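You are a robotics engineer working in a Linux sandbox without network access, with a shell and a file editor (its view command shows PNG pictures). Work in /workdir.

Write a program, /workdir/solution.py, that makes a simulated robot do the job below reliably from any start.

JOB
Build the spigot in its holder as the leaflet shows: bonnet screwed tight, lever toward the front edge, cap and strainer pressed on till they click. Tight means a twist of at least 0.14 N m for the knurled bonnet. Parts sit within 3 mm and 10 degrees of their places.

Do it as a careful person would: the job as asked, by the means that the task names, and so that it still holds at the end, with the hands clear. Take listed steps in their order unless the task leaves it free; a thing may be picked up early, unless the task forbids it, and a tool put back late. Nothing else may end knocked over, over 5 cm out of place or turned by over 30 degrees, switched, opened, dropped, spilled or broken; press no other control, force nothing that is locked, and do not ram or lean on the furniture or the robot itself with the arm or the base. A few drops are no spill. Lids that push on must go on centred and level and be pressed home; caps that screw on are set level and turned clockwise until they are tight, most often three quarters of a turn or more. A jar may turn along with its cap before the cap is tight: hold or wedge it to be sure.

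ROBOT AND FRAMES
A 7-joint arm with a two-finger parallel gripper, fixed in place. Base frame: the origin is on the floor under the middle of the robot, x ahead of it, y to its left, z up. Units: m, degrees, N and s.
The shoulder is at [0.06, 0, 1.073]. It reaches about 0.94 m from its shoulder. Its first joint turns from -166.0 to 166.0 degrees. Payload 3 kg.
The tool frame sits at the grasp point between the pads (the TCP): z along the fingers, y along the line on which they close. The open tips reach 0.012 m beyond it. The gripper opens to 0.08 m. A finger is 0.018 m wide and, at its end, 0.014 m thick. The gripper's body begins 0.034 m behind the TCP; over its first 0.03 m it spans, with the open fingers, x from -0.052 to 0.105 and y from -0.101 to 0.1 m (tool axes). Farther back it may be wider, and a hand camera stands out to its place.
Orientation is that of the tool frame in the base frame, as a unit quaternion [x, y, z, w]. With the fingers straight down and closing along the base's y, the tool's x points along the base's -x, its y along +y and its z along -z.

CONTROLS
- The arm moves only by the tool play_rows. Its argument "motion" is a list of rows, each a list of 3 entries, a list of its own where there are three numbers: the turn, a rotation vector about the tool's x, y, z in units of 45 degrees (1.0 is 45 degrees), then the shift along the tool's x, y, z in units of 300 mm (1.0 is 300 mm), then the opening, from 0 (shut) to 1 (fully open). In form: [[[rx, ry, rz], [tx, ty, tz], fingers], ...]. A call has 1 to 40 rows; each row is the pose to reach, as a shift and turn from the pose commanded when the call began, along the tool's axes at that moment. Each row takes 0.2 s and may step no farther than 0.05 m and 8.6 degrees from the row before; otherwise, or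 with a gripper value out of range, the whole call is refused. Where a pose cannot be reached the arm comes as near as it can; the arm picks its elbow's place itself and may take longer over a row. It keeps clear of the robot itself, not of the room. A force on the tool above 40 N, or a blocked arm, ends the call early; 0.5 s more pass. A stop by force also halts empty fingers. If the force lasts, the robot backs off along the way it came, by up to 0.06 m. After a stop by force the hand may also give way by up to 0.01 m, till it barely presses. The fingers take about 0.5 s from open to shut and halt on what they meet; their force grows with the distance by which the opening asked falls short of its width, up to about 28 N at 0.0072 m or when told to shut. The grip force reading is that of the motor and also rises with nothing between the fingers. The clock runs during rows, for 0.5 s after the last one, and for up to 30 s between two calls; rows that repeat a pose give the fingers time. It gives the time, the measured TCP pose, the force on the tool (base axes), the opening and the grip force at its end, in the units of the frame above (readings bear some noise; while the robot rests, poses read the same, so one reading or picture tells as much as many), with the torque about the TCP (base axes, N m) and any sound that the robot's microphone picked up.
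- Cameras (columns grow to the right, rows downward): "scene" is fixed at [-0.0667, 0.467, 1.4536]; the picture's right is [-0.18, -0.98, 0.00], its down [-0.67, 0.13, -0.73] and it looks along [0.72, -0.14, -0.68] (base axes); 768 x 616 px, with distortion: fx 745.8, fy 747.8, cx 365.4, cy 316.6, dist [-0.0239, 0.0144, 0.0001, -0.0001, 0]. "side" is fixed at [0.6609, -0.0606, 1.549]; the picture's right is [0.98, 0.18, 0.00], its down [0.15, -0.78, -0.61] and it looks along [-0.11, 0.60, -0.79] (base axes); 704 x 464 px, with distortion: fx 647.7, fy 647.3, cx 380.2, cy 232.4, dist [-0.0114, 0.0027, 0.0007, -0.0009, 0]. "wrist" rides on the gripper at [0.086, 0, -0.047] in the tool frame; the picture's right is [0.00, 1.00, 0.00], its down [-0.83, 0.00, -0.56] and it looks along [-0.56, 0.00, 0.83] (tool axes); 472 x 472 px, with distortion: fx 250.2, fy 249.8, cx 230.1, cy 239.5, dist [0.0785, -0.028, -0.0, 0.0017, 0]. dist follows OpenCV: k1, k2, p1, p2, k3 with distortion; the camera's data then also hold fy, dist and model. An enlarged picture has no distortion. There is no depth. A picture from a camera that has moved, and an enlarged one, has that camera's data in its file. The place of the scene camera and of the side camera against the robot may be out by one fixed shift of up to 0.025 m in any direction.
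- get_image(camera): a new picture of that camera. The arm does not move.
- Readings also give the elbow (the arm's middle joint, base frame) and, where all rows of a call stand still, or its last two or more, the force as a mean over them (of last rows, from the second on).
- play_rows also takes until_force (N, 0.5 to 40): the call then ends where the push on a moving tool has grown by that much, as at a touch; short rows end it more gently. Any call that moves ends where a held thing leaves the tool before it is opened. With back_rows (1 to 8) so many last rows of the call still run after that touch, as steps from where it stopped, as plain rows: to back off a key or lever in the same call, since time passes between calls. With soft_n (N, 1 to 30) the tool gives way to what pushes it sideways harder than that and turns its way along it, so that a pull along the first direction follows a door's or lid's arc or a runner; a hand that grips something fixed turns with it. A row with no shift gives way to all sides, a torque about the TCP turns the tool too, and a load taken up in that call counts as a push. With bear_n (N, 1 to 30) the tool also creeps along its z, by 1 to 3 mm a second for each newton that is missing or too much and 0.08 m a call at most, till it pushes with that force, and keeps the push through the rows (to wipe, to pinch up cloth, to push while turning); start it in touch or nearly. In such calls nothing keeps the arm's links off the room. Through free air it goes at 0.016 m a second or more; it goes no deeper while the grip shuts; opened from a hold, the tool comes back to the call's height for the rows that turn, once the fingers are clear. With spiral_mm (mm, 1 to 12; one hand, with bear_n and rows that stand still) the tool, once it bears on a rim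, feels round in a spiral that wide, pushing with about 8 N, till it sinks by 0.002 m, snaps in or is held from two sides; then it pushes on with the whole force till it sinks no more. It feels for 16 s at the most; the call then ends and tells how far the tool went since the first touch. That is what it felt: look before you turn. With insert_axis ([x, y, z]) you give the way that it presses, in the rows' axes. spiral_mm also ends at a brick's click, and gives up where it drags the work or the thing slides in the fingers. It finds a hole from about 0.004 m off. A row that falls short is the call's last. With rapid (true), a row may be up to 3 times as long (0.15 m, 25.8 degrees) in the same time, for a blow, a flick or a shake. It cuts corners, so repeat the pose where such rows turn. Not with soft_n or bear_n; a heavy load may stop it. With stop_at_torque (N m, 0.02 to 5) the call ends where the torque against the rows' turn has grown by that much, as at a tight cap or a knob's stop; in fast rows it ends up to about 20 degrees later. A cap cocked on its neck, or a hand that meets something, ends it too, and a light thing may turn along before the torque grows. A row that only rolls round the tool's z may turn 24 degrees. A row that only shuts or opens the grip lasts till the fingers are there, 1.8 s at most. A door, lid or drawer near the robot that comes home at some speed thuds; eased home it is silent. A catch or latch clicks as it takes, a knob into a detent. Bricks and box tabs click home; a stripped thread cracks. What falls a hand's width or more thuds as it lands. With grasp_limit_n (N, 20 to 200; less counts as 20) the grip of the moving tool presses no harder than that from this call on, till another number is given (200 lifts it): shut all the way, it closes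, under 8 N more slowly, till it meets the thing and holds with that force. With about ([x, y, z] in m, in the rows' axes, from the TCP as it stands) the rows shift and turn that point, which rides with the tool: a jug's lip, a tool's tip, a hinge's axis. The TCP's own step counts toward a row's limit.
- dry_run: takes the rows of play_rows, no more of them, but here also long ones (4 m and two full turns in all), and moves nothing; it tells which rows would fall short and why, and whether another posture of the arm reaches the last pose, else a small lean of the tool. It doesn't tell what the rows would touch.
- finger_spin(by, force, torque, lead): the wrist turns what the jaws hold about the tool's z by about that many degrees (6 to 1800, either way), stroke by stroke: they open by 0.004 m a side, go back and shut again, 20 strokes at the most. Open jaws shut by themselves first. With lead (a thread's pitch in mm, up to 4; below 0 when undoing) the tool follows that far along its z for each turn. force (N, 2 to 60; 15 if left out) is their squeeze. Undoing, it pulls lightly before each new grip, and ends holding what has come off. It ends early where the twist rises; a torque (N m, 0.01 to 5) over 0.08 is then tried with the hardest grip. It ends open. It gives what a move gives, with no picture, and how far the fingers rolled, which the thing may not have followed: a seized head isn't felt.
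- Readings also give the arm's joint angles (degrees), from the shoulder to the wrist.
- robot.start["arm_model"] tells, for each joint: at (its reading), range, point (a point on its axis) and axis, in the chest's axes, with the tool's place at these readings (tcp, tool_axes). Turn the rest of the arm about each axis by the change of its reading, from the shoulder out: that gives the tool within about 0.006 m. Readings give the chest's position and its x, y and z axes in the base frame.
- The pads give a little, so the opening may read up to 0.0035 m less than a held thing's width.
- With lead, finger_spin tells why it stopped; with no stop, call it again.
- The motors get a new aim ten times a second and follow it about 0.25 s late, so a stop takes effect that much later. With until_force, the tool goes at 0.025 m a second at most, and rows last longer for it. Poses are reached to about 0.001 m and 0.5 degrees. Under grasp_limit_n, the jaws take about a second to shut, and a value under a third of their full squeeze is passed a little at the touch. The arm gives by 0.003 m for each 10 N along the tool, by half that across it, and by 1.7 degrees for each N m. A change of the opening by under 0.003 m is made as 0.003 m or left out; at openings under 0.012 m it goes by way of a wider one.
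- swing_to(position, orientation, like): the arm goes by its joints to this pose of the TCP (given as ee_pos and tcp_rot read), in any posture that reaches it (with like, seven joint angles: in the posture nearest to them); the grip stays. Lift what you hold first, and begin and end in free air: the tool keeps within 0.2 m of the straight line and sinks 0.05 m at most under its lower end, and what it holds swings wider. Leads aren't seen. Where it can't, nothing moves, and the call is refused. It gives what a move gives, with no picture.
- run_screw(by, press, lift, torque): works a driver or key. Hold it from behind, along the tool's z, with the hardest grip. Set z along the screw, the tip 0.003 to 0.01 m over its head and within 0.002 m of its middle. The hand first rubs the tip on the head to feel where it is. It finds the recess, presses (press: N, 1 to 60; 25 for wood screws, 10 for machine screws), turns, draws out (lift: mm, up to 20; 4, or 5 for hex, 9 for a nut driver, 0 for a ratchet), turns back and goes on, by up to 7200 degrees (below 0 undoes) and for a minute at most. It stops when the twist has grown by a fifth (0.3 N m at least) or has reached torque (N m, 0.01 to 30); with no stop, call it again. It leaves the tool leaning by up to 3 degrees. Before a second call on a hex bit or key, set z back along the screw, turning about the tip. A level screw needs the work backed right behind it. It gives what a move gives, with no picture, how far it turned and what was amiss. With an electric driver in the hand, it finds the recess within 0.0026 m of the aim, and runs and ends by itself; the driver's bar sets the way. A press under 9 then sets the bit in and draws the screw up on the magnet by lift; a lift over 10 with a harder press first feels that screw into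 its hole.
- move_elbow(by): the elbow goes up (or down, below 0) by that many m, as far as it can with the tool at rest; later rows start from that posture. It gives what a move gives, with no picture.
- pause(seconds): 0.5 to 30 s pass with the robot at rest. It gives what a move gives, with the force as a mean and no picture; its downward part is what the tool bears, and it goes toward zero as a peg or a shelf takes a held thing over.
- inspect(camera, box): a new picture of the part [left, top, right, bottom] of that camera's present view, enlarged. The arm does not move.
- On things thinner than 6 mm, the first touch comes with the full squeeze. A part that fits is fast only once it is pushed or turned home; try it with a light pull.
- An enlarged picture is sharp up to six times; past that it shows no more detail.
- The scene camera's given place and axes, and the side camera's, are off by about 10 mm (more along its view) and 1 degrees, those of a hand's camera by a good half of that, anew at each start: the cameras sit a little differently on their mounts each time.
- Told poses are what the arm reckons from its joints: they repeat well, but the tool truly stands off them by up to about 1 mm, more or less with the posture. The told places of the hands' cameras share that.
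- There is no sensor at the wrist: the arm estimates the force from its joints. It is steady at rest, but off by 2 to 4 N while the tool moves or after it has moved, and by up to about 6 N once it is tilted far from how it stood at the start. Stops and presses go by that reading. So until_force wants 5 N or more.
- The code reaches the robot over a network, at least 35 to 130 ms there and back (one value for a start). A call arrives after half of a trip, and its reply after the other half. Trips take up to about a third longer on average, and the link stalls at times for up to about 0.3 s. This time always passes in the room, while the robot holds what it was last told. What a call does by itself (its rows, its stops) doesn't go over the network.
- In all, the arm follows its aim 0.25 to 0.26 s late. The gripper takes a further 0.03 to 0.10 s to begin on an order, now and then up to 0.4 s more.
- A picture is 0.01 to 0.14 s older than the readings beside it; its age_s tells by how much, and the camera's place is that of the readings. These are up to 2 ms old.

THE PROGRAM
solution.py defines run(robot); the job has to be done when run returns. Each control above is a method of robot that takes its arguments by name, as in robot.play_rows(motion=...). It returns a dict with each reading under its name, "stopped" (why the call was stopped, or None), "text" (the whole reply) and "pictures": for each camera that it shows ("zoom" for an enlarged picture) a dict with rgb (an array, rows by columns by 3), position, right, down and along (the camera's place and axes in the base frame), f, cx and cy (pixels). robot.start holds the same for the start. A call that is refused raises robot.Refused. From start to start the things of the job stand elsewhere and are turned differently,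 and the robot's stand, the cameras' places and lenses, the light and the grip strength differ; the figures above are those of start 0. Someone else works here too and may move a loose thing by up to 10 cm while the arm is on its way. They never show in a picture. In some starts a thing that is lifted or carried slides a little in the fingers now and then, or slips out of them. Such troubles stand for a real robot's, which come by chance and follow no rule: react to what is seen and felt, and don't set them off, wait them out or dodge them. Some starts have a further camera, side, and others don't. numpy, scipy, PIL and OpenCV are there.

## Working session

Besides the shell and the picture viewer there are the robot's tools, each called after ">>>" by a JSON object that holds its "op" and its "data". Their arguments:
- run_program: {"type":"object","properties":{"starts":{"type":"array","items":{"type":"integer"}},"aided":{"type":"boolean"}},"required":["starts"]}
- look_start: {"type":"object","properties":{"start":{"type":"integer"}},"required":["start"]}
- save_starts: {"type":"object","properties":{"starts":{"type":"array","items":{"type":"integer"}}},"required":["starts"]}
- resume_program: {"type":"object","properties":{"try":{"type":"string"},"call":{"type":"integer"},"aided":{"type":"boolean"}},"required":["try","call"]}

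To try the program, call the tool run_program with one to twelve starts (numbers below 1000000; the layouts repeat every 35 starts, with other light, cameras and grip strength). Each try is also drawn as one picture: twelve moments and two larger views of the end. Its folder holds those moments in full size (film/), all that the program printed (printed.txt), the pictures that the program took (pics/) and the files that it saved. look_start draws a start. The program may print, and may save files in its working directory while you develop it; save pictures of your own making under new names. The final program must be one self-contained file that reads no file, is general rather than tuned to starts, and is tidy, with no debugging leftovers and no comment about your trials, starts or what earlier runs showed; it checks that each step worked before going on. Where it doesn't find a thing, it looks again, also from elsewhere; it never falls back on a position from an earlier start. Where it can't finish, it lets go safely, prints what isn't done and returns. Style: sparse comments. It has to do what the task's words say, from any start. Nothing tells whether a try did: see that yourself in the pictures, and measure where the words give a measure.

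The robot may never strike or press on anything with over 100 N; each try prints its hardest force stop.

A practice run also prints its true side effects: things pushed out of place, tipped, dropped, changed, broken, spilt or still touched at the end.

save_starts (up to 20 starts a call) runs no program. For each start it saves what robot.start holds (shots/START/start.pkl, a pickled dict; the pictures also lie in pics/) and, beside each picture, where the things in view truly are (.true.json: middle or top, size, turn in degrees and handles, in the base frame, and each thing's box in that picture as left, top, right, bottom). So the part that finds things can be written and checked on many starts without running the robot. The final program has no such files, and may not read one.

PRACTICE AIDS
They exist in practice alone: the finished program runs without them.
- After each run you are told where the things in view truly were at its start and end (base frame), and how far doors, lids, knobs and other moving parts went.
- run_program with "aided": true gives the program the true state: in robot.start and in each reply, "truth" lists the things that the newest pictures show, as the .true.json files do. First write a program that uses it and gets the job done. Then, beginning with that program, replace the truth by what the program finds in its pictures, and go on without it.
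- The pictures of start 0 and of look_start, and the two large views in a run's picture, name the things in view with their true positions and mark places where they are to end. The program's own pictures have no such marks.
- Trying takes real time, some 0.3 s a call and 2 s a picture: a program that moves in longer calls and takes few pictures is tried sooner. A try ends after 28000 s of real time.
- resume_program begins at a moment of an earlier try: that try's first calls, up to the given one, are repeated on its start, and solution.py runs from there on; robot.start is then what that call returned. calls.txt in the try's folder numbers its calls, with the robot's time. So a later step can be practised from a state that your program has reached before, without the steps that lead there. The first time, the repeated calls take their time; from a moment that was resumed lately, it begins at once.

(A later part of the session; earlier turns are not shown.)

```bash
cd /workdir && cat src/d_vision.py src/e_arm.py
```

```text
# ---------------------------------------------------------------- pictures

def told_pose(picture):
    axes = np.transpose([picture["right"], picture["down"], picture["along"]])
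    return frame(Rotation.from_matrix(axes).as_matrix(), 1000 * np.array(picture["position"]))


class View:
    """An undistorted picture with its camera pose and its oriented edge points."""

    def __init__(self, picture, pose):
        self.rgb = np.ascontiguousarray(picture["rgb"])
        self.f, self.centre = picture["f"], np.array([picture["cx"], picture["cy"]])
        self.size = np.array(self.rgb.shape[1::-1])
        self.pose = pose
        self.screens = []
        self.maps = None
        self._find_edges()

    @property
    def eye(self):
        return self.pose[:3, 3]

    def _find_edges(self):
        image = cv2.GaussianBlur(np.sqrt(self.rgb.astype(np.float32) + 12), (0, 0), 1.1)
        gx, gy = (cv2.Scharr(image, -1, a, 1 - a) / 32 for a in (1, 0))
        xx, yy, xy = (gx * gx).sum(2), (gy * gy).sum(2), (gx * gy).sum(2)
        strength = np.sqrt((xx + yy + np.hypot(xx - yy, 2 * xy)) / 2)
        v, u = np.nonzero(strength[3:-3, 3:-3] > max(0.11, 2.8 * np.median(strength)))
        u, v = u + 3, v + 3
        angle = np.arctan2(2 * xy[v, u], xx[v, u] - yy[v, u]) / 2
        at, normal = np.c_[u, v].astype(float), np.c_[np.cos(angle), np.sin(angle)]
        mid = strength[v, u]
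        lo, hi, far_lo, far_hi = (sample(strength, at + k * normal) for k in (-1, 1, -3, 3))
        peak = (mid > lo) & (mid >= hi) & (np.minimum(far_lo, far_hi) < 0.6 * mid)
        offset = (lo - hi)[peak] / (2 * (lo + hi - 2 * mid)[peak])
        self.edge_normal = normal[peak]
        self.edge_at = at[peak] + offset[:, None] * self.edge_normal
        self.edge_strength = mid[peak]
        self.tree = cKDTree(self.edge_at)

    def project(self, points):
        p = (points - self.eye) @ self.pose[:3, :3]
        return self.centre + self.f * p[..., :2] / np.maximum(p[..., 2:], 1)

    def normals(self, points, tangents):
        """Picture places of edge points, and the edges' normals there."""
        at = self.project(points)
        d = unit(self.project(points + 0.1 * tangents) - at)
        return at, np.stack([d[..., 1], -d[..., 0]], -1)

    def inside(self, at, border=4):
        return ((at > border) & (at < self.size - 1 - border)).all(-1)

    def scale(self, point):
        """Pixels to a millimetre at a point."""
        return self.f / max((point - self.eye) @ self.pose[:3, 2], 1)

    def on_level(self, at, z):
        ray = np.concatenate([(at - self.centre) / self.f, np.ones(at.shape[:-1] + (1,))], -1) @ self.pose[:3, :3].T
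        return self.eye + ray * (z - self.eye[2]) / np.minimum(ray[..., 2:], -1e-3)

    def edge_distance(self, at, normal):
        """Pixels to the nearest edge of like direction, to the nearest pixel."""
        if self.maps is None:
            angle = np.degrees(np.arctan2(self.edge_normal[:, 1], self.edge_normal[:, 0]))
            u, v = np.rint(self.edge_at).astype(int).T
            self.maps = np.zeros((12, *self.rgb.shape[:2]), np.float32)
            for k in range(12):
                mask, like = np.ones(self.rgb.shape[:2], np.uint8), abs(wrap(angle - 15 * k, 180)) < 16
                mask[v[like], u[like]] = 0
                self.maps[k] = cv2.distanceTransform(mask, cv2.DIST_L2, 3)
        k = np.rint(np.degrees(np.arctan2(normal[..., 1], normal[..., 0])) / 15).astype(int) % 12
        p = np.clip(np.rint(at).astype(int), 0, self.size - 1)
        return self.maps[k, p[..., 1], p[..., 0]]

    def nearest(self, at, normal, reach):
        """For each model point the signed pixel gap to the nearest like edge, nan where there is none."""
        gap = np.full(len(at), np.nan)
        if len(self.edge_at) and len(at):
            d, i = self.tree.query(at, k=int(np.clip(5 * reach, 8, 40)), distance_upper_bound=reach + 0.7)
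            i = np.minimum(i, len(self.edge_at) - 1)
            n = self.edge_normal[i]
            like = np.einsum("ijk,ik->ij", n, normal)
            d = np.where(abs(like) > 0.94, d, np.inf)
            best, rows = d.argmin(1), np.arange(len(at))
            found = np.isfinite(d[rows, best])
            across = np.sum((self.edge_at[i[rows, best]] - at) * n[rows, best], 1)
            gap[found] = across[found] / like[rows, best][found]
        return gap


def sample(image, at):
    u, v = np.clip(at, 0, np.array(image.shape[1::-1]) - 1.001).T
    i, j = v.astype(int), u.astype(int)
    a, b = v - i, u - j
    return (image[i, j] * (1 - b) + image[i, j + 1] * b) * (1 - a) + (image[i + 1, j] * (1 - b) + image[i + 1, j + 1] * b) * a


def visible(shape, T, view):
    """The edge points and tangents of a shape, in its own frame, that a view would show."""
    points, tangents = shape.edges(apply(inv(T), view.eye))
    placed = apply(T, points)
    keep = view.inside(view.project(placed))
    keep &= abs(np.sum(unit(placed - view.eye) * (tangents @ T[:3, :3].T), 1)) < 0.97
    keep[keep] = ~hidden(placed[keep], view.eye, [(shape, T, -0.08)] + view.screens)
    return points[keep], tangents[keep]


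def gaps(view, T, points, tangents, reach):
    at, normal = view.normals(apply(T, points), tangents @ T[:3, :3].T)
    return normal, view.nearest(at, normal, reach)


def pull(view, T, points, tangents, about, reach):
    """The normal equations by which a view's edges shift a pose and turn it about a point."""
    pixels = max(reach * view.scale(about), 1.2)
    normal, gap = gaps(view, T, points, tangents, pixels)
    ok = np.isfinite(gap)
    placed, n = apply(T, points[ok]), normal[ok]
    p = (placed - view.eye) @ view.pose[:3, :3]
    g = np.c_[n, -np.sum(n * p[:, :2], 1) / p[:, 2]] * (view.f / p[:, 2:]) @ view.pose[:3, :3].T
    J = np.c_[g, np.radians(np.cross(placed - about, g))]
    w = 0.5 / (1 + (2.5 * gap[ok] / pixels) ** 2) ** 2 / max(1, pixels / 2) ** 2
    return (J.T * w) @ J, (J.T * w) @ gap[ok]


def refine(shape, T, views, slack, reaches=(1.5, 0.8, 0.4, 0.25), prior=None, axes=np.eye(3)):
    """Fits a pose to the edges. slack: how far it may be from prior along axes (mm) and about them (degrees).

    Returns the pose and the share of its edges that the views show."""
    prior = T if prior is None else prior
    free = np.kron(np.eye(2), axes) * np.array(slack, float)
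    scaled = np.linalg.pinv(free)
    for reach in reaches:
        seen = [(view, *visible(shape, T, view)) for view in views]
        for _ in range(3):
            about = apply(T, shape.middle)
            A, b = np.eye(6), -scaled @ np.r_[about - apply(prior, shape.middle), rotvec(T @ inv(prior))]
            for view, points, tangents in seen:
                stiffness, force = pull(view, T, points, tangents, about, reach)
                A, b = A + free.T @ stiffness @ free, b + free.T @ force
            T = nudge(T, free @ np.linalg.solve(A, b), about)
    return T, support(shape, T, views, seen)


def support(shape, T, views, seen=None, reach=0.2):
    hits, count = 0.0, 8
    for view, points, tangents in seen or [(view, *visible(shape, T, view)) for view in views]:
        pixels = max(reach * view.scale(apply(T, shape.middle)), 1.2)
        gap = gaps(view, T, points, tangents, pixels)[1]
        hits += np.nansum(np.clip(1.3 - abs(gap) / pixels, 0, 1))
        count += len(points)
    return hits / count


def swivel(shape, T, views, period):
    """The best fit among the turns of T about its own z: (pose, support)."""
    reach = 1.3 if period == 360 else 0.4
    turns = sorted((T @ turn(Z, a) for a in range(0, period or 1, 3)), key=lambda P: -support(shape, P, views, reach=reach))
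    fits = [refine(shape, P, views, (0.5, 0.5, 0.2, 0.3, 0.3, 3), (reach, 0.5, 0.25), axes=T[:3, :3]) for P in [T] + turns[:4]]
    return max(fits, key=lambda fit: fit[1])


def sweep(shape, T, views, offsets, blur):
    """Coarse scores of the pose T shifted by each of offsets; blur is the gap (mm) that still counts."""
    score, count = np.zeros(len(offsets)), np.full(len(offsets), 6.0)
    for view in views:
        points, tangents = visible(shape, T, view)
        stride = max(1, len(points) // 90)
        placed = apply(T, points[::stride])
        normal = view.normals(placed, tangents[::stride] @ T[:3, :3].T)[1]
        at = view.project(placed + offsets[:, None])
        inside = view.inside(at)
        pixels = max(blur * view.scale(apply(T, shape.middle)), 1.5)
        score += (np.clip(1 - view.edge_distance(at, normal) / pixels, 0, 1) * inside).sum(1)
        count += len(placed)
    return score / count


def candidates(shape, guesses, views, step, keep):
    """The likeliest poses among the guesses, each a pose and the offsets to try it at, which lie step apart."""
    found = []
    for T, offsets in guesses:
        score = sweep(shape, T, views, offsets, 1.3 * step)
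        for _ in range(max(2, keep // len(guesses))):
            k = score.argmax()
            found.append((score[k], shift(*offsets[k]) @ T))
            score[norm(offsets - offsets[k], axis=1) < 1.8 * step] = -1
    return [T for _, T in sorted(found, key=lambda item: -item[0])[:keep]]


def search(shape, guesses, views, extent, step, slack, keep=4):
    """The best fit within extent (mm along x, y, z) of any of the guesses: (pose, support)."""
    reaches = [r for r in (3.2, 1.6, 0.8) if r < 1.7 * step] + [0.4, 0.25]
    found = candidates(shape, [(T, grid(extent, step)) for T in guesses], views, step, keep)
    fits = [refine(shape, T, views, slack, reaches) for T in found]
    return max(fits, key=lambda fit: fit[1])


# ---------------------------------------------------------------- the arm

DOWN = turn(Y, 180)
MOUNT = frame(np.transpose([Y, (-0.8267, 0, -0.5627), (-0.5627, 0, 0.8267)]), (85.7, 0, -46.6))


def lean_of(T):
    """The turn about a level axis that takes a tool from upright to T."""
    return unit(np.cross(-Z, T[:3, 2])) * between(-Z, T[:3, 2])


class Joints:
    """The arm's geometry: which posture reaches a pose, and where its links are then."""

    def __init__(self, start):
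        model = start["arm_model"]
        chest = frame(np.transpose(start["chest axes"]), 1000 * np.array(start["chest position"]))
        self.zero, self.range = np.array(model["at"]), np.array(model["range"])
        self.points = apply(chest, 1000 * np.array(model["point"]))
        self.axes = unit(np.array(model["axis"]) @ chest[:3, :3].T)
        self.tool = chest @ frame(np.transpose(model["tool_axes"]), 1000 * np.array(model["tcp"]))
        self.shoulder = self.points[0]

    def bearing(self, T):
        return heading(T[:3, 3] - 200 * T[:3, 2] - self.shoulder)

    def roll(self, T):
        """About what the last joint reads at a pose."""
        yaw = heading(-(turn(-lean_of(T)) @ T)[:3, 0])
        middle = self.range[6].mean()
        return wrap(self.bearing(T) - yaw - middle) + middle

    def forward(self, angles):
        R, t = np.tile(np.eye(3), (len(angles), 1, 1)), np.zeros((len(angles), 3))
        points, axes = [], []
        for k in range(7):
            points.append(R @ self.points[k] + t)
            axes.append(R @ self.axes[k])
            step = Rotation.from_rotvec(axes[k] * (angles[:, [k]] - self.zero[k]), degrees=True).as_matrix()
            R, t = step @ R, np.einsum("nij,nj->ni", step, t - points[k]) + points[k]
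        return R @ self.tool[:3, :3], R @ self.tool[:3, 3] + t, np.stack(points, 1), np.stack(axes, 1)

    def solve(self, poses):
        """For each pose: the room (degrees) left to the joints' limits, below 0 if out of reach, and the joints' places."""
        poses = np.array(poses)
        angles = np.array([(self.bearing(T), 45, 0, 85, 0, 55, self.roll(T)) for T in poses])
        limits = self.range.copy()
        limits[3, 0] = 32  # the elbow is straight here
        mobility = np.array([1, 1, 0.15, 1, 0.6, 1, 1])
        for k in range(24):
            R, p, points, axes = self.forward(angles)
            twist = Rotation.from_matrix(poses[:, :3, :3] @ R.transpose(0, 2, 1)).as_rotvec()
            error = np.c_[(poses[:, :3, 3] - p) / 300, twist]
            J = np.concatenate([np.cross(axes, p[:, None] - points) / 300, axes], 2) * mobility[:, None]
            damped = J.transpose(0, 2, 1) @ J + (0.02 if k < 6 else 0.001) * np.eye(6)
            step = np.degrees(J @ np.linalg.solve(damped, error[..., None]))[..., 0] * mobility
            step /= np.maximum(1, abs(step).max(1, keepdims=True) / 20)
            angles = np.clip(angles + step, *limits.T)
        room = np.minimum(angles - limits[:, 0], limits[:, 1] - angles).min(1)
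        return np.where(abs(error).max(1) < 0.002, room, -1), points

    def path(self, A, B, step=20.0):
        """Poses from A to B: straight, and rolling the way that the last joint can go."""
        yaw = wrap(self.bearing(B) - self.bearing(A)) - self.roll(B) + self.roll(A)
        first, last = lean_of(A), lean_of(B)
        way = B[:3, 3] - A[:3, 3]
        n = int(max(norm(way) / step, (abs(yaw) + norm(last - first)) / 8)) + 1
        upright = turn(-first) @ A
        return [frame((turn(first + k * (last - first)) @ turn(Z, k * yaw) @ upright)[:3, :3], A[:3, 3] + k * way)
                for k in np.arange(1, n + 1) / n]


class Arm:
    """Moves the tool and takes pictures. Poses are in the frame that the wrist camera's told place gives."""

    def __init__(self, robot):
        self.robot, self.joints = robot, Joints(robot.start)
        self.bias, self.eye_error, self.clicked = np.zeros(3), np.eye(4), False
        self.read(robot.start)
        self.aim, self.asked = self.tool, 80.0

    def read(self, reply):
        self.reply = reply
        self.tool = frame(Rotation.from_quat(reply["tcp_rot"]).as_matrix(), 1000 * np.array(reply["ee_pos"]) + self.bias)
        self.force, self.opening = np.array(reply["wrist_force"]), 1000 * reply["opening"]
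        self.clicked |= any(word in str(reply.get("heard")) for word in ("snap", "click"))
        return reply

    def rows(self, poses):
        steps = [inv(self.aim) @ T for T in poses]
        return [[(rotvec(D) / 45).tolist(), (D[:3, 3] / 300).tolist(), float(self.asked / 80)] for D in steps]

    def play(self, poses, loaded=False, **options):
        """One call. Returns why it stopped, or None. loaded: something may keep the tool from its aim."""
        reply = self.read(self.robot.play_rows(motion=self.rows(poses), **options))
        off = np.r_[poses[-1][:3, 3] - self.tool[:3, 3], rotvec(poses[-1] @ inv(self.tool))]
        slack = np.repeat([40, 10] if loaded else [0.6, 0.3], 3) * (not reply["stopped"])
        self.aim = nudge(self.tool, np.clip(off, -slack, slack), self.tool[:3, 3])
        if reply["stopped"]: note("   stopped:", reply["stopped"], self.force)
        return reply["stopped"]

    def follow(self, poses, **options):
        for k in range(0, len(poses), 20):
            stopped = self.play(poses[k:k + 20] + poses[-1:] * (k + 20 >= len(poses)), **options)
            if stopped:
                return stopped

    def move(self, goal, step=20.0, **options):
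        return self.follow(self.joints.path(self.aim, goal, step), **options)

    def settle(self, goal):
        """Goes to a pose close by as exactly as the arm can."""
        for _ in range(3):
            stopped = self.move(goal, 8)
            if stopped or abs(self.aim - goal)[:3, 3].max() < 0.1 and abs(rotvec(goal @ inv(self.aim))).max() < 0.1:
                return stopped

    def ease(self):
        """Takes back the push that the tool exerts."""
        if norm(self.aim[:3, 3] - self.tool[:3, 3]) > 0.8:
            self.move(self.tool)

    def push(self, end, way, force, beyond, until_click, off):
        """Pushes along way in small steps, till the force is reached or the tool is so far beyond the pose end.

        It begins off its line by the vector off, and takes what it bears on back to that line."""
        # The arm yields less along the line from its shoulder, so a straight push is aimed a little aside.
        line = unit(self.tool[:3, 3] - self.joints.shoulder)
        give = way - 0.7 * line * (line @ way)
        aside, idle, lag = give / (give @ way) - way, self.force, 0.0
        for _ in range(40):
            gone = (self.tool - end)[:3, 3] @ way
            if gone > beyond or lag > 30 or (idle - self.force) @ way > force or until_click and self.clicked:
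                break
            if self.play([shift(*(gone + lag + 2.5) * way + lag * aside + np.clip(1.5 - lag / 3, -0.3, 1) * off) @ end] * 2, loaded=True):
                break
            lag = (self.aim - self.tool)[:3, 3] @ way
            note("   push %.1f lag %.1f" % (gone, lag), self.force - idle, (self.tool - end)[:3, 3], self.clicked)

    def grip(self, opening):
        self.asked = np.clip(opening, 0, 80)
        self.play([self.aim] * 2)

    def spin(self, angle, torque, pitch):
        """Turns what stands between the fingers. True if the torque was reached."""
        reply = self.read(self.robot.finger_spin(by=angle, force=20, torque=torque, lead=pitch))
        self.aim, self.asked = self.tool, min(self.opening, 80)
        note("   spin", reply["stopped"], reply.get("fingers rolled"), reply.get("strokes"), self.tool, reply["text"][-160:].replace("\n", "; "))
        return "torque" in reply["text"]

    def camera(self, tool):
        return tool @ MOUNT @ self.eye_error

    def picture(self, camera, box):
        picture = self.robot.inspect(camera=camera, box=[int(round(v)) for v in box])["pictures"]["zoom"]
        if camera != "wrist":
            return View(picture, told_pose(picture))
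        tool = told_pose(picture) @ inv(MOUNT)
        change = tool[:3, 3] - self.tool[:3, 3]
        self.bias, self.tool, self.aim = self.bias + change, tool, shift(*change) @ self.aim
        view = View(picture, self.camera(tool))
        view.tool = tool
        return view

    def look(self, point, size, camera="wrist"):
        """An enlarged picture of about size mm round a point."""
        lens = self.robot.start["pictures"][camera]
        p = apply(inv(self.camera(self.tool) if camera == "wrist" else told_pose(lens)), point)
        ray, depth = p[:2] / max(p[2], 1), max(p[2], 1)
        square = min(ray @ ray, 1.5)
        at = (lens["cx"], lens["cy"]) + lens["f"] * ray * (1 + lens["dist"][0] * square + lens["dist"][1] * square ** 2)
        limit = np.array(lens["rgb"].shape[1::-1]) - 1
        half = limit / 2 * np.clip(lens["f"] * size / depth / limit.min(), 0.17, 1)
        at = np.clip(at, half, limit - half)
        return self.picture(camera, np.r_[at - half, at + half])
```

```bash
cd /workdir && cat src/f_find.py src/g_room.py src/h_plan.py
```

```text
# ---------------------------------------------------------------- finding things

RING = np.array([turn(Z, a)[:3, 0] for a in range(0, 360, 20)])


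def tints(view):
    """Redness against blue and against green for each pixel, as logs of ratios, and the log of brightness."""
    r, g, b = np.log(cv2.GaussianBlur(view.rgb.astype(np.float32), (0, 0), 1.0) + 6).transpose(2, 0, 1)
    return r - b, r - g, (r + g + b) / 3


def shares(view, mask, points):
    """For each row of points, the share that falls on a mask."""
    at = view.project(points)
    u, v = np.clip(np.rint(at).astype(int), 0, view.size - 1).transpose(2, 0, 1)
    return (mask[v, u] & view.inside(at)).mean(1)


def peaks(places, score, least, apart, count):
    """The places with the highest scores, keeping apart."""
    score, found = score.copy(), []
    while len(found) < count and score.max(initial=0) > least:
        found.append(places[score.argmax()])
        score[norm(places - found[-1], axis=1) < apart] = 0
    return found


def covered(view, things, margin):
    """Which pixels show one of things, a list of (shape, pose), or lie within margin of it."""
    mask = np.zeros(view.rgb.shape[:2], np.uint8)
    for shape, T in things:
        for corners in shape.hulls:
            at = np.clip(view.project(apply(T, corners)), -3e4, 3e4)
            cv2.fillConvexPoly(mask, cv2.convexHull(at.astype(np.int32)), 1)
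    return cv2.dilate(mask, np.ones((2 * margin + 1,) * 2, np.uint8)) > 0


def holder_spots(view, shoulder):
    """Places in reach where something of the holder's colour and size stands on the bench, the likeliest first."""
    places = np.r_[shoulder[:2], TABLE] + grid((900, 900, 0), 8)
    places = places[(norm(places - shoulder, axis=1) < 950) & view.inside(view.project(places))]
    warmth, redness, light = tints(view)
    brown = (warmth > 0.25) & (redness > 0.17) & (light < np.percentile(light, 90) - 0.45)
    score = shares(view, brown, places[:, None] + np.vstack([22 * RING + 8 * Z, 22 * RING + 45 * Z, 36 * RING + 8 * Z]))
    score *= shares(view, warmth < 0.05, places[:, None] + np.vstack([95 * RING, 125 * RING]))
    return peaks(places, score, 0.15, 70, 3)


def arrow_first(view, holder):
    """The holder's pose, or its half turn: the one that has the blue arrow where the picture shows it."""
    weights = np.array([(2, 1, 1), (1, 2, 1), (1, 1, 2), (4 / 3,) * 3]) / 4
    warmth = tints(view)[0]
    return min((holder, holder @ turn(Z, 180)), key=lambda T: sample(warmth, view.project(apply(T, weights @ ARROW))).mean())


def bench_tints(view, holder):
    at = view.project(apply(holder, grid((250, 150, 0), 10)))
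    at = at[view.inside(at)]
    return np.array([np.median(sample(tint, at) if len(at) else tint) for tint in tints(view)])


def against_bench(view, holder):
    """The tints of a view less those of the bench round the holder."""
    return np.array(tints(view)) - bench_tints(view, holder)[:, None, None]


def find_leaflet(view, holder):
    """Where the bench's colour gives way to the leaflet's behind the holder: (pose, score)."""
    warmth = against_bench(view, holder)[0]
    poses = np.array([holder @ shift(y=y) @ turn(Z, a) for y in range(100, 340, 4) for a in range(-30, 31, 2)])
    face, front = (np.array([(x, y, z) for x in range(-140, 141, 20) for y, z in row])
                   for row in ([(4, 5), (9, 12)], [(-6, 0), (-16, 0)]))
    face, front = (points @ poses[:, :3, :3].transpose(0, 2, 1) + poses[:, None, :3, 3] for points in (face, front))
    score = shares(view, warmth > 0.22, face) * shares(view, warmth < 0.22, front)
    return poses[score.argmax()], score.max()


def find_bottles(view, holder):
    """Places where a light, round cap stands over a dark shoulder, as seen from above."""
    warmth, _, light = against_bench(view, holder)
    centre = view.on_level(view.centre, holder[2, 3])
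    offsets = grid((220, 220, 0), 2)
    places = (centre + offsets)[:, None]
    score = sweep(SHAPES["bottle"], shift(*centre), [view], offsets, 3.5)
    score *= shares(view, light > 0, places + np.vstack([4 * RING[::3], 10 * RING[::2]]) + 145 * Z)
    score *= shares(view, (warmth > 0.3) & (light < -0.15), places + 18 * RING + 80 * Z)
    return peaks(places[:, 0], score, 0.3, 50, 6)


def part_spots(view, holder, known, least):
    """Places on the bench with edges that none of the known things explains, the likeliest first."""
    u, v = np.rint(view.edge_at).astype(int).T
    edges = np.zeros(view.rgb.shape[:2], np.float32)
    edges[v, u] = np.minimum(view.edge_strength, 0.5)
    explained = covered(view, known, 3)
    places = apply(holder, grid((380, 280, 0), 5) + 14 * Z)
    places = places[view.inside(view.project(places))]
    density = sample(cv2.GaussianBlur(edges * ~explained, (0, 0), 7), view.project(places))
    bench = shares(view, (abs(against_bench(view, holder)[0]) < 0.25) | explained, places[:, None] + np.vstack([45 * RING, 70 * RING]))
    return peaks(places, np.minimum(density, 0.03 + density / 5) * bench ** 2, least, 28, 30)


def calibrate(sightings, pads, holder):
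    """The wrist camera's error on its mount and the holder's pose that suit all that the camera saw.

    sightings of the holder and pads, those of the open fingers, are lists of (view, pose)."""
    terms = []
    for name, seen in ("holder", sightings), ("pads", pads):
        shape = SHAPES[name]
        for view, T in seen:
            stiffness = pull(view, T, *visible(shape, T, view), apply(T, shape.middle), 0.25)[0]
            weight = np.linalg.cholesky(inv(inv(stiffness + 1e-3 * np.eye(6)) + 0.005 * np.eye(6))).T
            terms.append((shape.middle, view.tool, inv(view.pose) @ T, weight, name == "pads"))

    def poses(v):
        return shift(*v[:3]) @ turn(v[3:6]), shift(v[6], v[7], TABLE + v[8]) @ turn(v[9:]) @ turn(Z, heading(holder[:3, 0]))

    def residuals(v):
        error, H = poses(v)
        out = [v[:3] / 6, v[3:6] / 0.6, v[8:11] / (0.7, 0.1, 0.1)]
        for middle, tool, relative, weight, own in terms:
            T, expected = tool @ MOUNT @ error @ relative, tool if own else H
            out.append(weight @ np.r_[apply(T, middle) - apply(expected, middle), rotvec(T @ inv(expected))])
        return np.concatenate(out)

    fit = least_squares(residuals, np.r_[np.zeros(6), holder[:2, 3], np.zeros(4)], loss="soft_l1", f_scale=2)
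    return *poses(fit.x), fit.fun[9:].std()


# ---------------------------------------------------------------- keeping clear

HAND = hand_shape().skin(10)
FINGERS = finger_shape(20).skin(3.5)


def shape_of(name):
    return SHAPES[name.split()[0]]


@cache
def skin_of(name):
    return SHAPES[name].skin(4)


class Room:
    """What stands where, and how near the robot comes to it."""

    def __init__(self, joints):
        self.joints, self.level, self.poses = joints, TABLE, {}

    def clearance(self, points, radius=0.0, ignore=()):
        """The least gap between balls round points and the room, up to 30 mm."""
        least = 30 if "bench" in ignore else min(30, points[:, 2].min() - radius - self.level + 0.5)
        for name, T in self.poses.items():
            shape = shape_of(name)
            near = norm(points - apply(T, shape.middle), axis=1) < shape.radius + radius + max(least, 0)
            if name not in ignore and near.any():
                least = min(least, shape.distance(apply(inv(T), points[near])).min() - radius)
        return least

    def gap(self, poses, opening, load=None, ignore=(), enough=0.5):
        """The least gap between the room and the robot with its load, which is points in the tool's frame.

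        With an opening of None the fingers don't count. Once the gap is below enough, it isn't worked out further."""
        poses, least = np.array(poses), 30
        fingers = None if opening is None else FINGERS + np.sign(FINGERS) * Y * (opening - 20) / 2
        for points, radius in (HAND, 3), (fingers, 0), (load, 0):
            if points is not None:
                placed = points @ poses[:, :3, :3].transpose(0, 2, 1) + poses[:, None, :3, 3]
                least = min(least, self.clearance(placed.reshape(-1, 3), radius, ignore))
            if least < enough:
                return least
        slack, joints = self.joints.solve(poses)
        elbow, wrist, flange = joints[:, 3], joints[:, 4], poses[:, :3, 3] - 207 * poses[:, :3, 2]
        links = np.vstack([wrist + k * (elbow - wrist) for k in (0, 0.15, 0.3, 0.45, 0.6)] + [(wrist + flange) / 2])
        return min(least, self.clearance(links, 68, ignore)) if slack.min() > 3 else -np.inf

    def route(self, A, B, opening, load=None):
        """The lowest way from A to B that goes up, across and down with room to spare, or None."""
        need = max(min(self.gap([A, B], opening, load, enough=-3), 8) - 1.5, -3)
        for height in min(A[2, 3], B[2, 3]) + np.array([0, 15, 30, 50, 70, 90, 120, 160, 210, 280]):
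            up, over = (shift(z=max(height - T[2, 3], 0)) @ T for T in (A, B))
            across = [up] + self.joints.path(up, over, 15)
            upright = self.joints.path(A, up, 15) + self.joints.path(over, B, 15)
            if self.gap(across, opening, load, enough=12) > 12 and self.gap(upright, opening, load, enough=need) > need:
                legs = [self.joints.path(a, b, 30) for a, b in ((A, up), (up, over), (over, B)) if not np.allclose(a, b)]
                return [T for leg in legs for T in leg + leg[-1:]][:-1] or [B]
        return None


# ---------------------------------------------------------------- grasps

class Grip(NamedTuple):
    """A place where a part can be pinched: how wide it is there, over which heights, where along its y, and from which sides."""
    width: float
    span: tuple
    y: float = 0.0
    turns: tuple = tuple(range(0, 360, 15))


class Part(NamedTuple):
    """Where a part goes and how it is held. It goes in along its own -z."""
    base: str               # what it goes into or onto
    seat: np.ndarray        # its pose in the base's frame
    period: int             # the turn about its z that leaves it alike; 0 for any
    mouth: float            # it meets the base this far from its seat,
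    caught: float           # can't fall off from here on
    drop: float             # and is let go here
    grips: list
    floor: float = -99.0    # the fingers keep above this height on it
    pads: float = -99.0     # and their middle above this one
    force: float = 8.0      # the push with which it is put in


class Press(NamedTuple):
    """How the fingertips push a part home."""
    top: float              # the height on it that they bear on
    opening: float
    force: float
    aside: float = 0.0      # the tool's offset from its axis
    leaves: float = 0.0     # how far from its seat the fingers meet the base


class Hold(NamedTuple):
    lying: np.ndarray       # the part's pose, or one that looks alike
    grasp: np.ndarray       # the tool's pose in that frame
    grip: Grip
    across: bool = True     # the whole part is between the fingers, not only its wall

    @property
    def width(self):
        return self.grip.width

    def firm(self):
        """Whether enough of the part lies on the pads."""
        low, high = self.grip.span
        x, _, z = apply(inv(self.grasp), np.linspace((0, self.grip.y, low), (0, self.grip.y, high), 40)).T
        return not self.across or np.mean((abs(x) < 8.3) & (abs(z - PAD) < 8.3)) * (high - low) > 3.6


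PARTS = dict(
    body=Part("holder", shift(z=FLOOR), 360, 22, 5, 0, [Grip(34.1, (1, 35), 0, (0, 15, 30, 150, 165, 180, 195, 210, 330, 345))], 23.2),
    liner=Part("body", shift(z=4), 90, 32, 28.8, 17.5, [Grip(26.0, (1, 29.5))], 16, force=13),
    core=Part("liner", np.eye(4), 180, 32, 14, 0, [Grip(10.0, (30, 44.3))], 34.2),
    seal=Part("core", shift(z=32.4), 0, 36, 29, 22, [Grip(25.7, (-2.3, 2.3))], -5),
    bonnet=Part("body", shift(z=27.5), 0, 43, 7.8, 6, [Grip(42.0, (0, 20))], 7.5),
    lever=Part("core", shift(z=44.6), 360, 22, 7, 0,
               [Grip(19.9, (0, 12), 0, (90, 270)), Grip(12, (0, 12), -23, (90, 270)),
                Grip(61.9, (0, 12), -21.1, (0, 180)), Grip(12, (0, 12), -40, (90, 270))], 1.6),
    cap=Part("core", shift(z=57.0), 0, 10, 4.5, 1.5, [Grip(17.0, (0, 12.4))], 2),
    gasket=Part("body", SHANK @ shift(z=30.1), 0, 35, 27, 20, [Grip(31.8, (-3, 3))], pads=0),
    strainer=Part("body", SHANK @ shift(z=47), 0, 16, 7, 0, [Grip(23.0, (0, 16))], pads=13, force=13))
PRESSES = dict(
    liner=[Press(30, 13, 26, leaves=1.5), Press(30, 16, 26, aside=18)],
    seal=[Press(2.35, 13, 24)], cap=[Press(14.9, 0, 28)], gasket=[Press(3.05, 21, 10)], strainer=[Press(40, 0, 28)])
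CLICKING = "cap", "strainer"
ON_SHANK = "gasket", "strainer"

SIDE, OVER = turn(Y, 90), turn(X, 180)
RESTING = {name: [shift(z=-apply(T, SHAPES[name].corners)[:, 2].min()) @ T for T in ways] for name, ways in dict(
    body=[np.eye(4), turn(X, 90), turn(X, -90), OVER], liner=[np.eye(4), SIDE], core=[np.eye(4), SIDE],
    seal=[np.eye(4)], bonnet=[np.eye(4), SIDE, OVER], lever=[np.eye(4), SIDE], cap=[np.eye(4), SIDE, OVER],
    gasket=[np.eye(4), SIDE], strainer=[SIDE, np.eye(4), OVER]).items()}
REVERSED = dict(seal=OVER, gasket=OVER, liner=shift(z=30) @ OVER, lever=shift(z=12) @ turn(Y, 180))
ON_REST = dict(seal=[shift(0, 56, 14.85)], gasket=[shift(z=21.85) @ SIDE],
               strainer=[shift(0, -56, 18.2) @ turn(Z, a) @ shift(x=-16) @ turn(Y, 93.4) for a in (0, 180)])


def attitudes(name):
    """Turns of a part, about 15 degrees apart, that cover the ways in which it can come to lie."""
    if name in ("body", "lever"):
        tips = [np.eye(4)] + [turn(Y if name == "body" else X, a) for a in (-14, 14)]
        return [turn(Z, a) @ tip @ frame(T[:3, :3], 0 * X) for T in RESTING[name] for tip in tips for a in range(0, 360, 12)]
    return [turn(Z, a) @ turn(Y, polar) for polar in range(0, 91 if name in REVERSED else 181, 15)
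            for a in np.linspace(0, 360, 1 + int(24 * np.sin(np.radians(polar))), endpoint=False)]


TILTS = [k * a for a in (10, 20, 28, 34, 40, 45, 52, 60, 70, 80, 90, 100, 110, 120, 135, 150, 165) for k in (1, -1)] + [0, 180]
OFF_CENTRE = [(0, 0), (0, -1.5), (0, -2.9), (0, -4), (0, -5), (4.5, 0), (-4.5, 0), (4.5, -2.5), (-4.5, -2.5)]
YAWS = [turn(Z, a) for a in range(0, 360, 20)]
PAD = 3.3       # the pads' middle lies this far beyond the TCP
PLAY = 8.0      # the fingers open this much wider than a part
HOVER = 5.0     # a part waits this far from the mouth of its base
BACK = shift(z=-45)


@cache
def touch(floor, azimuth, tilt, pads=-99.0):
    """The tool's pose, in a part's frame, with the pads astride its z and the fingers' lowest corner at floor."""
    reach = 8.7 * abs(np.cos(np.radians(tilt))) + 9 * abs(np.sin(np.radians(tilt)))
    return turn(Z, azimuth) @ shift(z=max(floor + reach, pads)) @ DOWN @ turn(Y, tilt) @ shift(z=-PAD)


def poke(top, azimuth, tilt):
    """The tool's pose, in a part's frame, with the fingertips, or their leading corners, on its z at top."""
    return turn(Z, azimuth) @ shift(z=top) @ DOWN @ turn(Y, tilt) @ shift(x=9 * np.sign(tilt), z=-12)


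def cheapest(costs, extra):
    """The index with the least costs[k] + extra(k), or None. extra is slow and never below 0."""
    best, least = None, np.inf
    for k in np.argsort(costs):
        if costs[k] >= least:
            break
        cost = costs[k] + extra(k)
        if cost < least:
            best, least = k, cost
    return best


def drops(part):
    """Where a part may be let go, each with a cost."""
    return [(part.drop + k * (part.caught - part.drop), 4 * k) for k in (0, 0.25, 0.5)]


class Planner:
    """Chooses how to hold a part, so that the hand has room both where it lies and where it goes."""

    def __init__(self, room):
        self.room, self.failures = room, []

    def costs(self, poses):
        """How awkward each tool pose is for the arm."""
        poses = np.reshape(poses, (-1, 4, 4))
        lean, cost = np.degrees(np.arccos(np.clip(-poses[:, 2, 2], -1, 1))), np.full(len(poses), np.inf)
        fair = np.flatnonzero((lean < 63) & (abs(poses[:, 2, 1]) < 0.72))
        if len(fair):
            slack = self.room.joints.solve(poses[fair])[0]
            roll = np.array([self.room.joints.roll(T) for T in poses[fair]])
            cost[fair] = (lean[fair] / 20) ** 1.5 + ((roll + 40) / 110) ** 2 + np.maximum(25 - slack, 0) / 7
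            cost[fair[slack < 5]] = np.inf
        return cost

    def pick_cost(self, name, tool, width):
        """The cost of taking a part from the bench, or of leaving it there."""
        way = [tool @ shift(z=-d) for d in (0, 12, 25, 45)]
        if self.room.gap(way, width + PLAY) < 0.7 or self.room.gap([tool, shift(z=20) @ tool], width - 2, ignore=(name,)) < 0.7:
            return np.inf
        failed = sum(near(T, tool, 2, 12) for T in self.failures)
        return max(8 - self.room.gap(way, width + PLAY, ignore=(name, "bench", "rest")), 0) / 2 + 3 * failed

    def place_cost(self, name, tool, width, axis):
        """The cost of bringing a part along axis toward its seat, where the tool has that pose, and where to let go."""
        part = PARTS[name]
        for drop, cost in drops(part):
            way = [shift(*d * axis) @ tool for d in np.linspace(drop, part.mouth + HOVER, 5)]
            away = [way[0] @ shift(z=-d) for d in (0, 10, 25, 45)]
            if self.room.gap(way, width, ignore=(name,)) > 0.5 and self.room.gap(away, width + PLAY, ignore=(name,)) > 0.5:
                sightline = apply(way[0], np.linspace(1, 0.6, 6)[:, None] * MOUNT[:3, 3])
                tight = max(8 - self.room.gap(way, None, ignore=(name,)), 0) + max(14 - self.room.clearance(sightline, ignore=(name,)), 0)
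                return cost + tight / 3, drop
        return np.inf, None

    def holds(self, name, lying, tool):
        """All the ways to hold a part that the arm can reach, and their costs from where the tool is."""
        part = PARTS[name]
        alike = [lying, lying @ REVERSED[name]] if name in REVERSED else [lying]
        ways = [(Hold(T, shift(y=grip.y) @ touch(part.floor, a, t, part.pads), grip), 1.5 * rank)
                for T in alike for rank, grip in enumerate(part.grips) for a in grip.turns for t in TILTS]
        if name == "gasket":
            ways = [(hold, 7) for hold, _ in ways]
            ways += [(Hold(T, turn(Z, a) @ F @ shift(x, 9) @ turn(X, 90), Grip(6.1, (-3, 3)), False), 0)
                     for T in alike for F in (np.eye(4), OVER) for a in range(0, 360, 15) for x in (-18.6, 18.6)]
        costs = self.costs([hold.lying @ hold.grasp for hold, _ in ways])
        for (hold, rank), cost in zip(ways, costs):
            if cost < np.inf:
                elsewhere = np.trace((hold.lying @ hold.grasp)[:3, :3].T @ tool[:3, :3]) < 2.93
                yield hold, cost + rank + 0.6 * elsewhere

    def choose(self, name, lying, tool, ends, end_cost):
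        """The best hold on a part for taking it to any of the poses ends(hold) at end_cost(pose, tool, width), or None."""
        holds, options = list(self.holds(name, lying, tool)), {}
        pairs = [(k, T) for k, (hold, _) in enumerate(holds) for T in ends(hold)]
        if not pairs:
            return None
        keys = [((T @ holds[k][0].grasp).round(2) + 0.0).tobytes() for k, T in pairs]
        tools = {key: T @ holds[k][0].grasp for key, (k, T) in zip(keys, pairs)}
        places = dict(zip(tools, self.costs(list(tools.values()))))
        costs = np.array([holds[k][1] + places[key] for key, (k, _) in zip(keys, pairs)])

        def moved(i):
            hold, (x, z) = holds[pairs[i // len(OFF_CENTRE)][0]][0], OFF_CENTRE[i % len(OFF_CENTRE)]
            return hold._replace(grasp=hold.grasp @ shift(x * hold.across, 0, z))

        def extra(i):
            (k, T), way, hold = pairs[i // len(OFF_CENTRE)], i % len(OFF_CENTRE), moved(i)
            if (k, way) not in options:
                options[k, way] = self.pick_cost(name, hold.lying @ hold.grasp, hold.width) if hold.firm() else np.inf
            key = keys[i // len(OFF_CENTRE)], way
            if options[k, way] < np.inf and key not in options:
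                options[key] = end_cost(T, T @ hold.grasp, hold.width)
            return options[k, way] + options.get(key, 0)

        best = cheapest((costs[:, None] + abs(np.array(OFF_CENTRE)).sum(1) / 3).ravel(), extra)
        return None if best is None else moved(best)

    def plan(self, name, lying, seat, tool):
        """The hold by which a part goes straight to its seat, or None."""
        seats = [seat @ turn(Z, a) for a in range(0, 360, PARTS[name].period or 15)]
        return self.choose(name, lying, tool, lambda hold: seats, lambda T, end, width: self.place_cost(name, end, width, seat[:3, 2])[0])

    def deliver(self, name, seat, held, width):
        """For a part that is held so: the best of the poses alike to seat and where to let go, or None."""
        seats = [seat @ turn(Z, a) for a in range(0, 360, PARTS[name].period or 5)]
        place = cache(lambda k: self.place_cost(name, seats[k] @ inv(held), width, seat[:3, 2]))
        best = cheapest(self.costs([T @ inv(held) for T in seats]), lambda k: place(k)[0])
        return None if best is None else (seats[best], place(best)[1])

    def free_spots(self, name):
        """Places on the bench with room all round."""
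        room = self.room
        places = apply(room.poses["holder"], grid((160, 120, 0), 20) - 25 * Y)
        others = [shape_of(other).distance(apply(inv(T), places + 5 * Z)) for other, T in room.poses.items() if other != name]
        reach = norm((places - room.joints.shoulder)[:, :2], axis=1)
        score = np.minimum(np.min(others, 0), 80) - np.maximum(abs(reach - 560) - 90, 0) / 3
        score[norm(places - room.poses["holder"][:3, 3], axis=1) < 110] -= 40
        return peaks(places, score + 100, 0, 60, 2)

    def rests(self, name, grasp, spots):
        """The poses in which a part that is held so can be left on one of the spots."""
        ways = [RESTING[name][0]] + ([RESTING[name][0] @ REVERSED[name]] if name in REVERSED else [])
        if name not in ("body", "lever", "seal"):
            ways.append(max((RESTING[name][1] @ turn(Z, a) for a in range(0, 360, 15)), key=lambda P: -(P @ grasp)[2, 2] - abs((P @ grasp)[2, 1])))
        ways = [turn(Z, -heading((T @ grasp)[:3, 1])) @ T for T in ways if (T @ grasp)[2, 2] < -0.45]
        return [shift(*spot) @ R @ T for spot in spots for R in YAWS for T in ways]

    def rest_cost(self, name, T, tool, width):
        """The cost of leaving a part at T, where the tool has that pose, and from what height it has to fall there."""
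        toppled = abs(abs(T[2, 2]) - abs(RESTING[name][0][2, 2])) > 0.5
        for height in (0, 3, 6, 10, 16):
            way = shift(z=height) @ np.array([tool @ shift(z=-d) for d in (0, 12, 25, 45)] + [shift(z=25) @ tool])
            if self.room.gap(way, width + PLAY, ignore=(name,)) > 0.5:
                return max(15 - self.room.gap(way, width + PLAY, ignore=(name, "bench")), 0) / 2 + 8 * toppled + height, height
        return np.inf, None

    def plan_aside(self, name, lying, tool):
        """The hold by which a part is moved to a free spot, or None."""
        spots = self.free_spots(name)
        return self.choose(name, lying, tool, lambda hold: self.rests(name, hold.grasp, spots), lambda *end: self.rest_cost(name, *end)[0])

    def leave(self, name, held, width):
        """Where a part that is held so can be set down and from what height it has to fall there, or None."""
        rests = self.rests(name, inv(held), self.free_spots(name))
        rest = cache(lambda k: self.rest_cost(name, rests[k], rests[k] @ inv(held), width))
        best = cheapest(self.costs([T @ inv(held) for T in rests]), lambda k: rest(k)[0])
        return None if best is None else (rests[best], rest(best)[1])

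    def plan_shift(self, name, lying, goal, tool):
        """The hold by which a part on the holder is eased to a pose close by, or None."""
        def cost(T, end, width):
            return 0 if self.room.gap([end, end @ shift(z=-20), end @ BACK], width + PLAY, ignore=(name,)) > 0.7 else np.inf

        return self.choose(name, lying, tool, lambda hold: [goal], cost)

    def pressing(self, name, press, seat, short):
        """The tool's pose when it has pushed a part, now short of its seat, as far as that press goes, or None."""
        tools = [seat @ poke(press.top + press.leaves, a, t) @ shift(y=press.aside) for a in range(0, 360, 15) for t in TILTS if abs(t) <= 90]
        ignore = (name, PARTS[name].base) if press.aside else (name,)

        def extra(k):
            way = [shift(*d * seat[:3, 2]) @ tools[k] for d in np.linspace(1.5, short + 4, 3)]
            gap = self.room.gap(way + [way[-1] @ BACK, way[-1] @ shift(z=-20)], press.opening, ignore=ignore)
            return np.inf if gap < 0.5 else max(1.5 - gap, 0) * 2 + max(10 - self.room.gap(way, None, ignore=ignore), 0) / 2

        best = cheapest(self.costs(tools), extra)
        return None if best is None else tools[best]


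def hemmed_in(room, tool):
    """The parts that would be out of the hand's way to their seats by the time that their turn comes."""
    future = Room(room.joints)
    future.level, future.poses = room.level, dict(room.poses)
    for name, part in PARTS.items():
        seat = future.poses[part.base] @ part.seat
        if name in future.poses and Planner(future).plan(name, future.poses[name], seat, tool) is None:
            yield name
        future.poses[name] = seat
```

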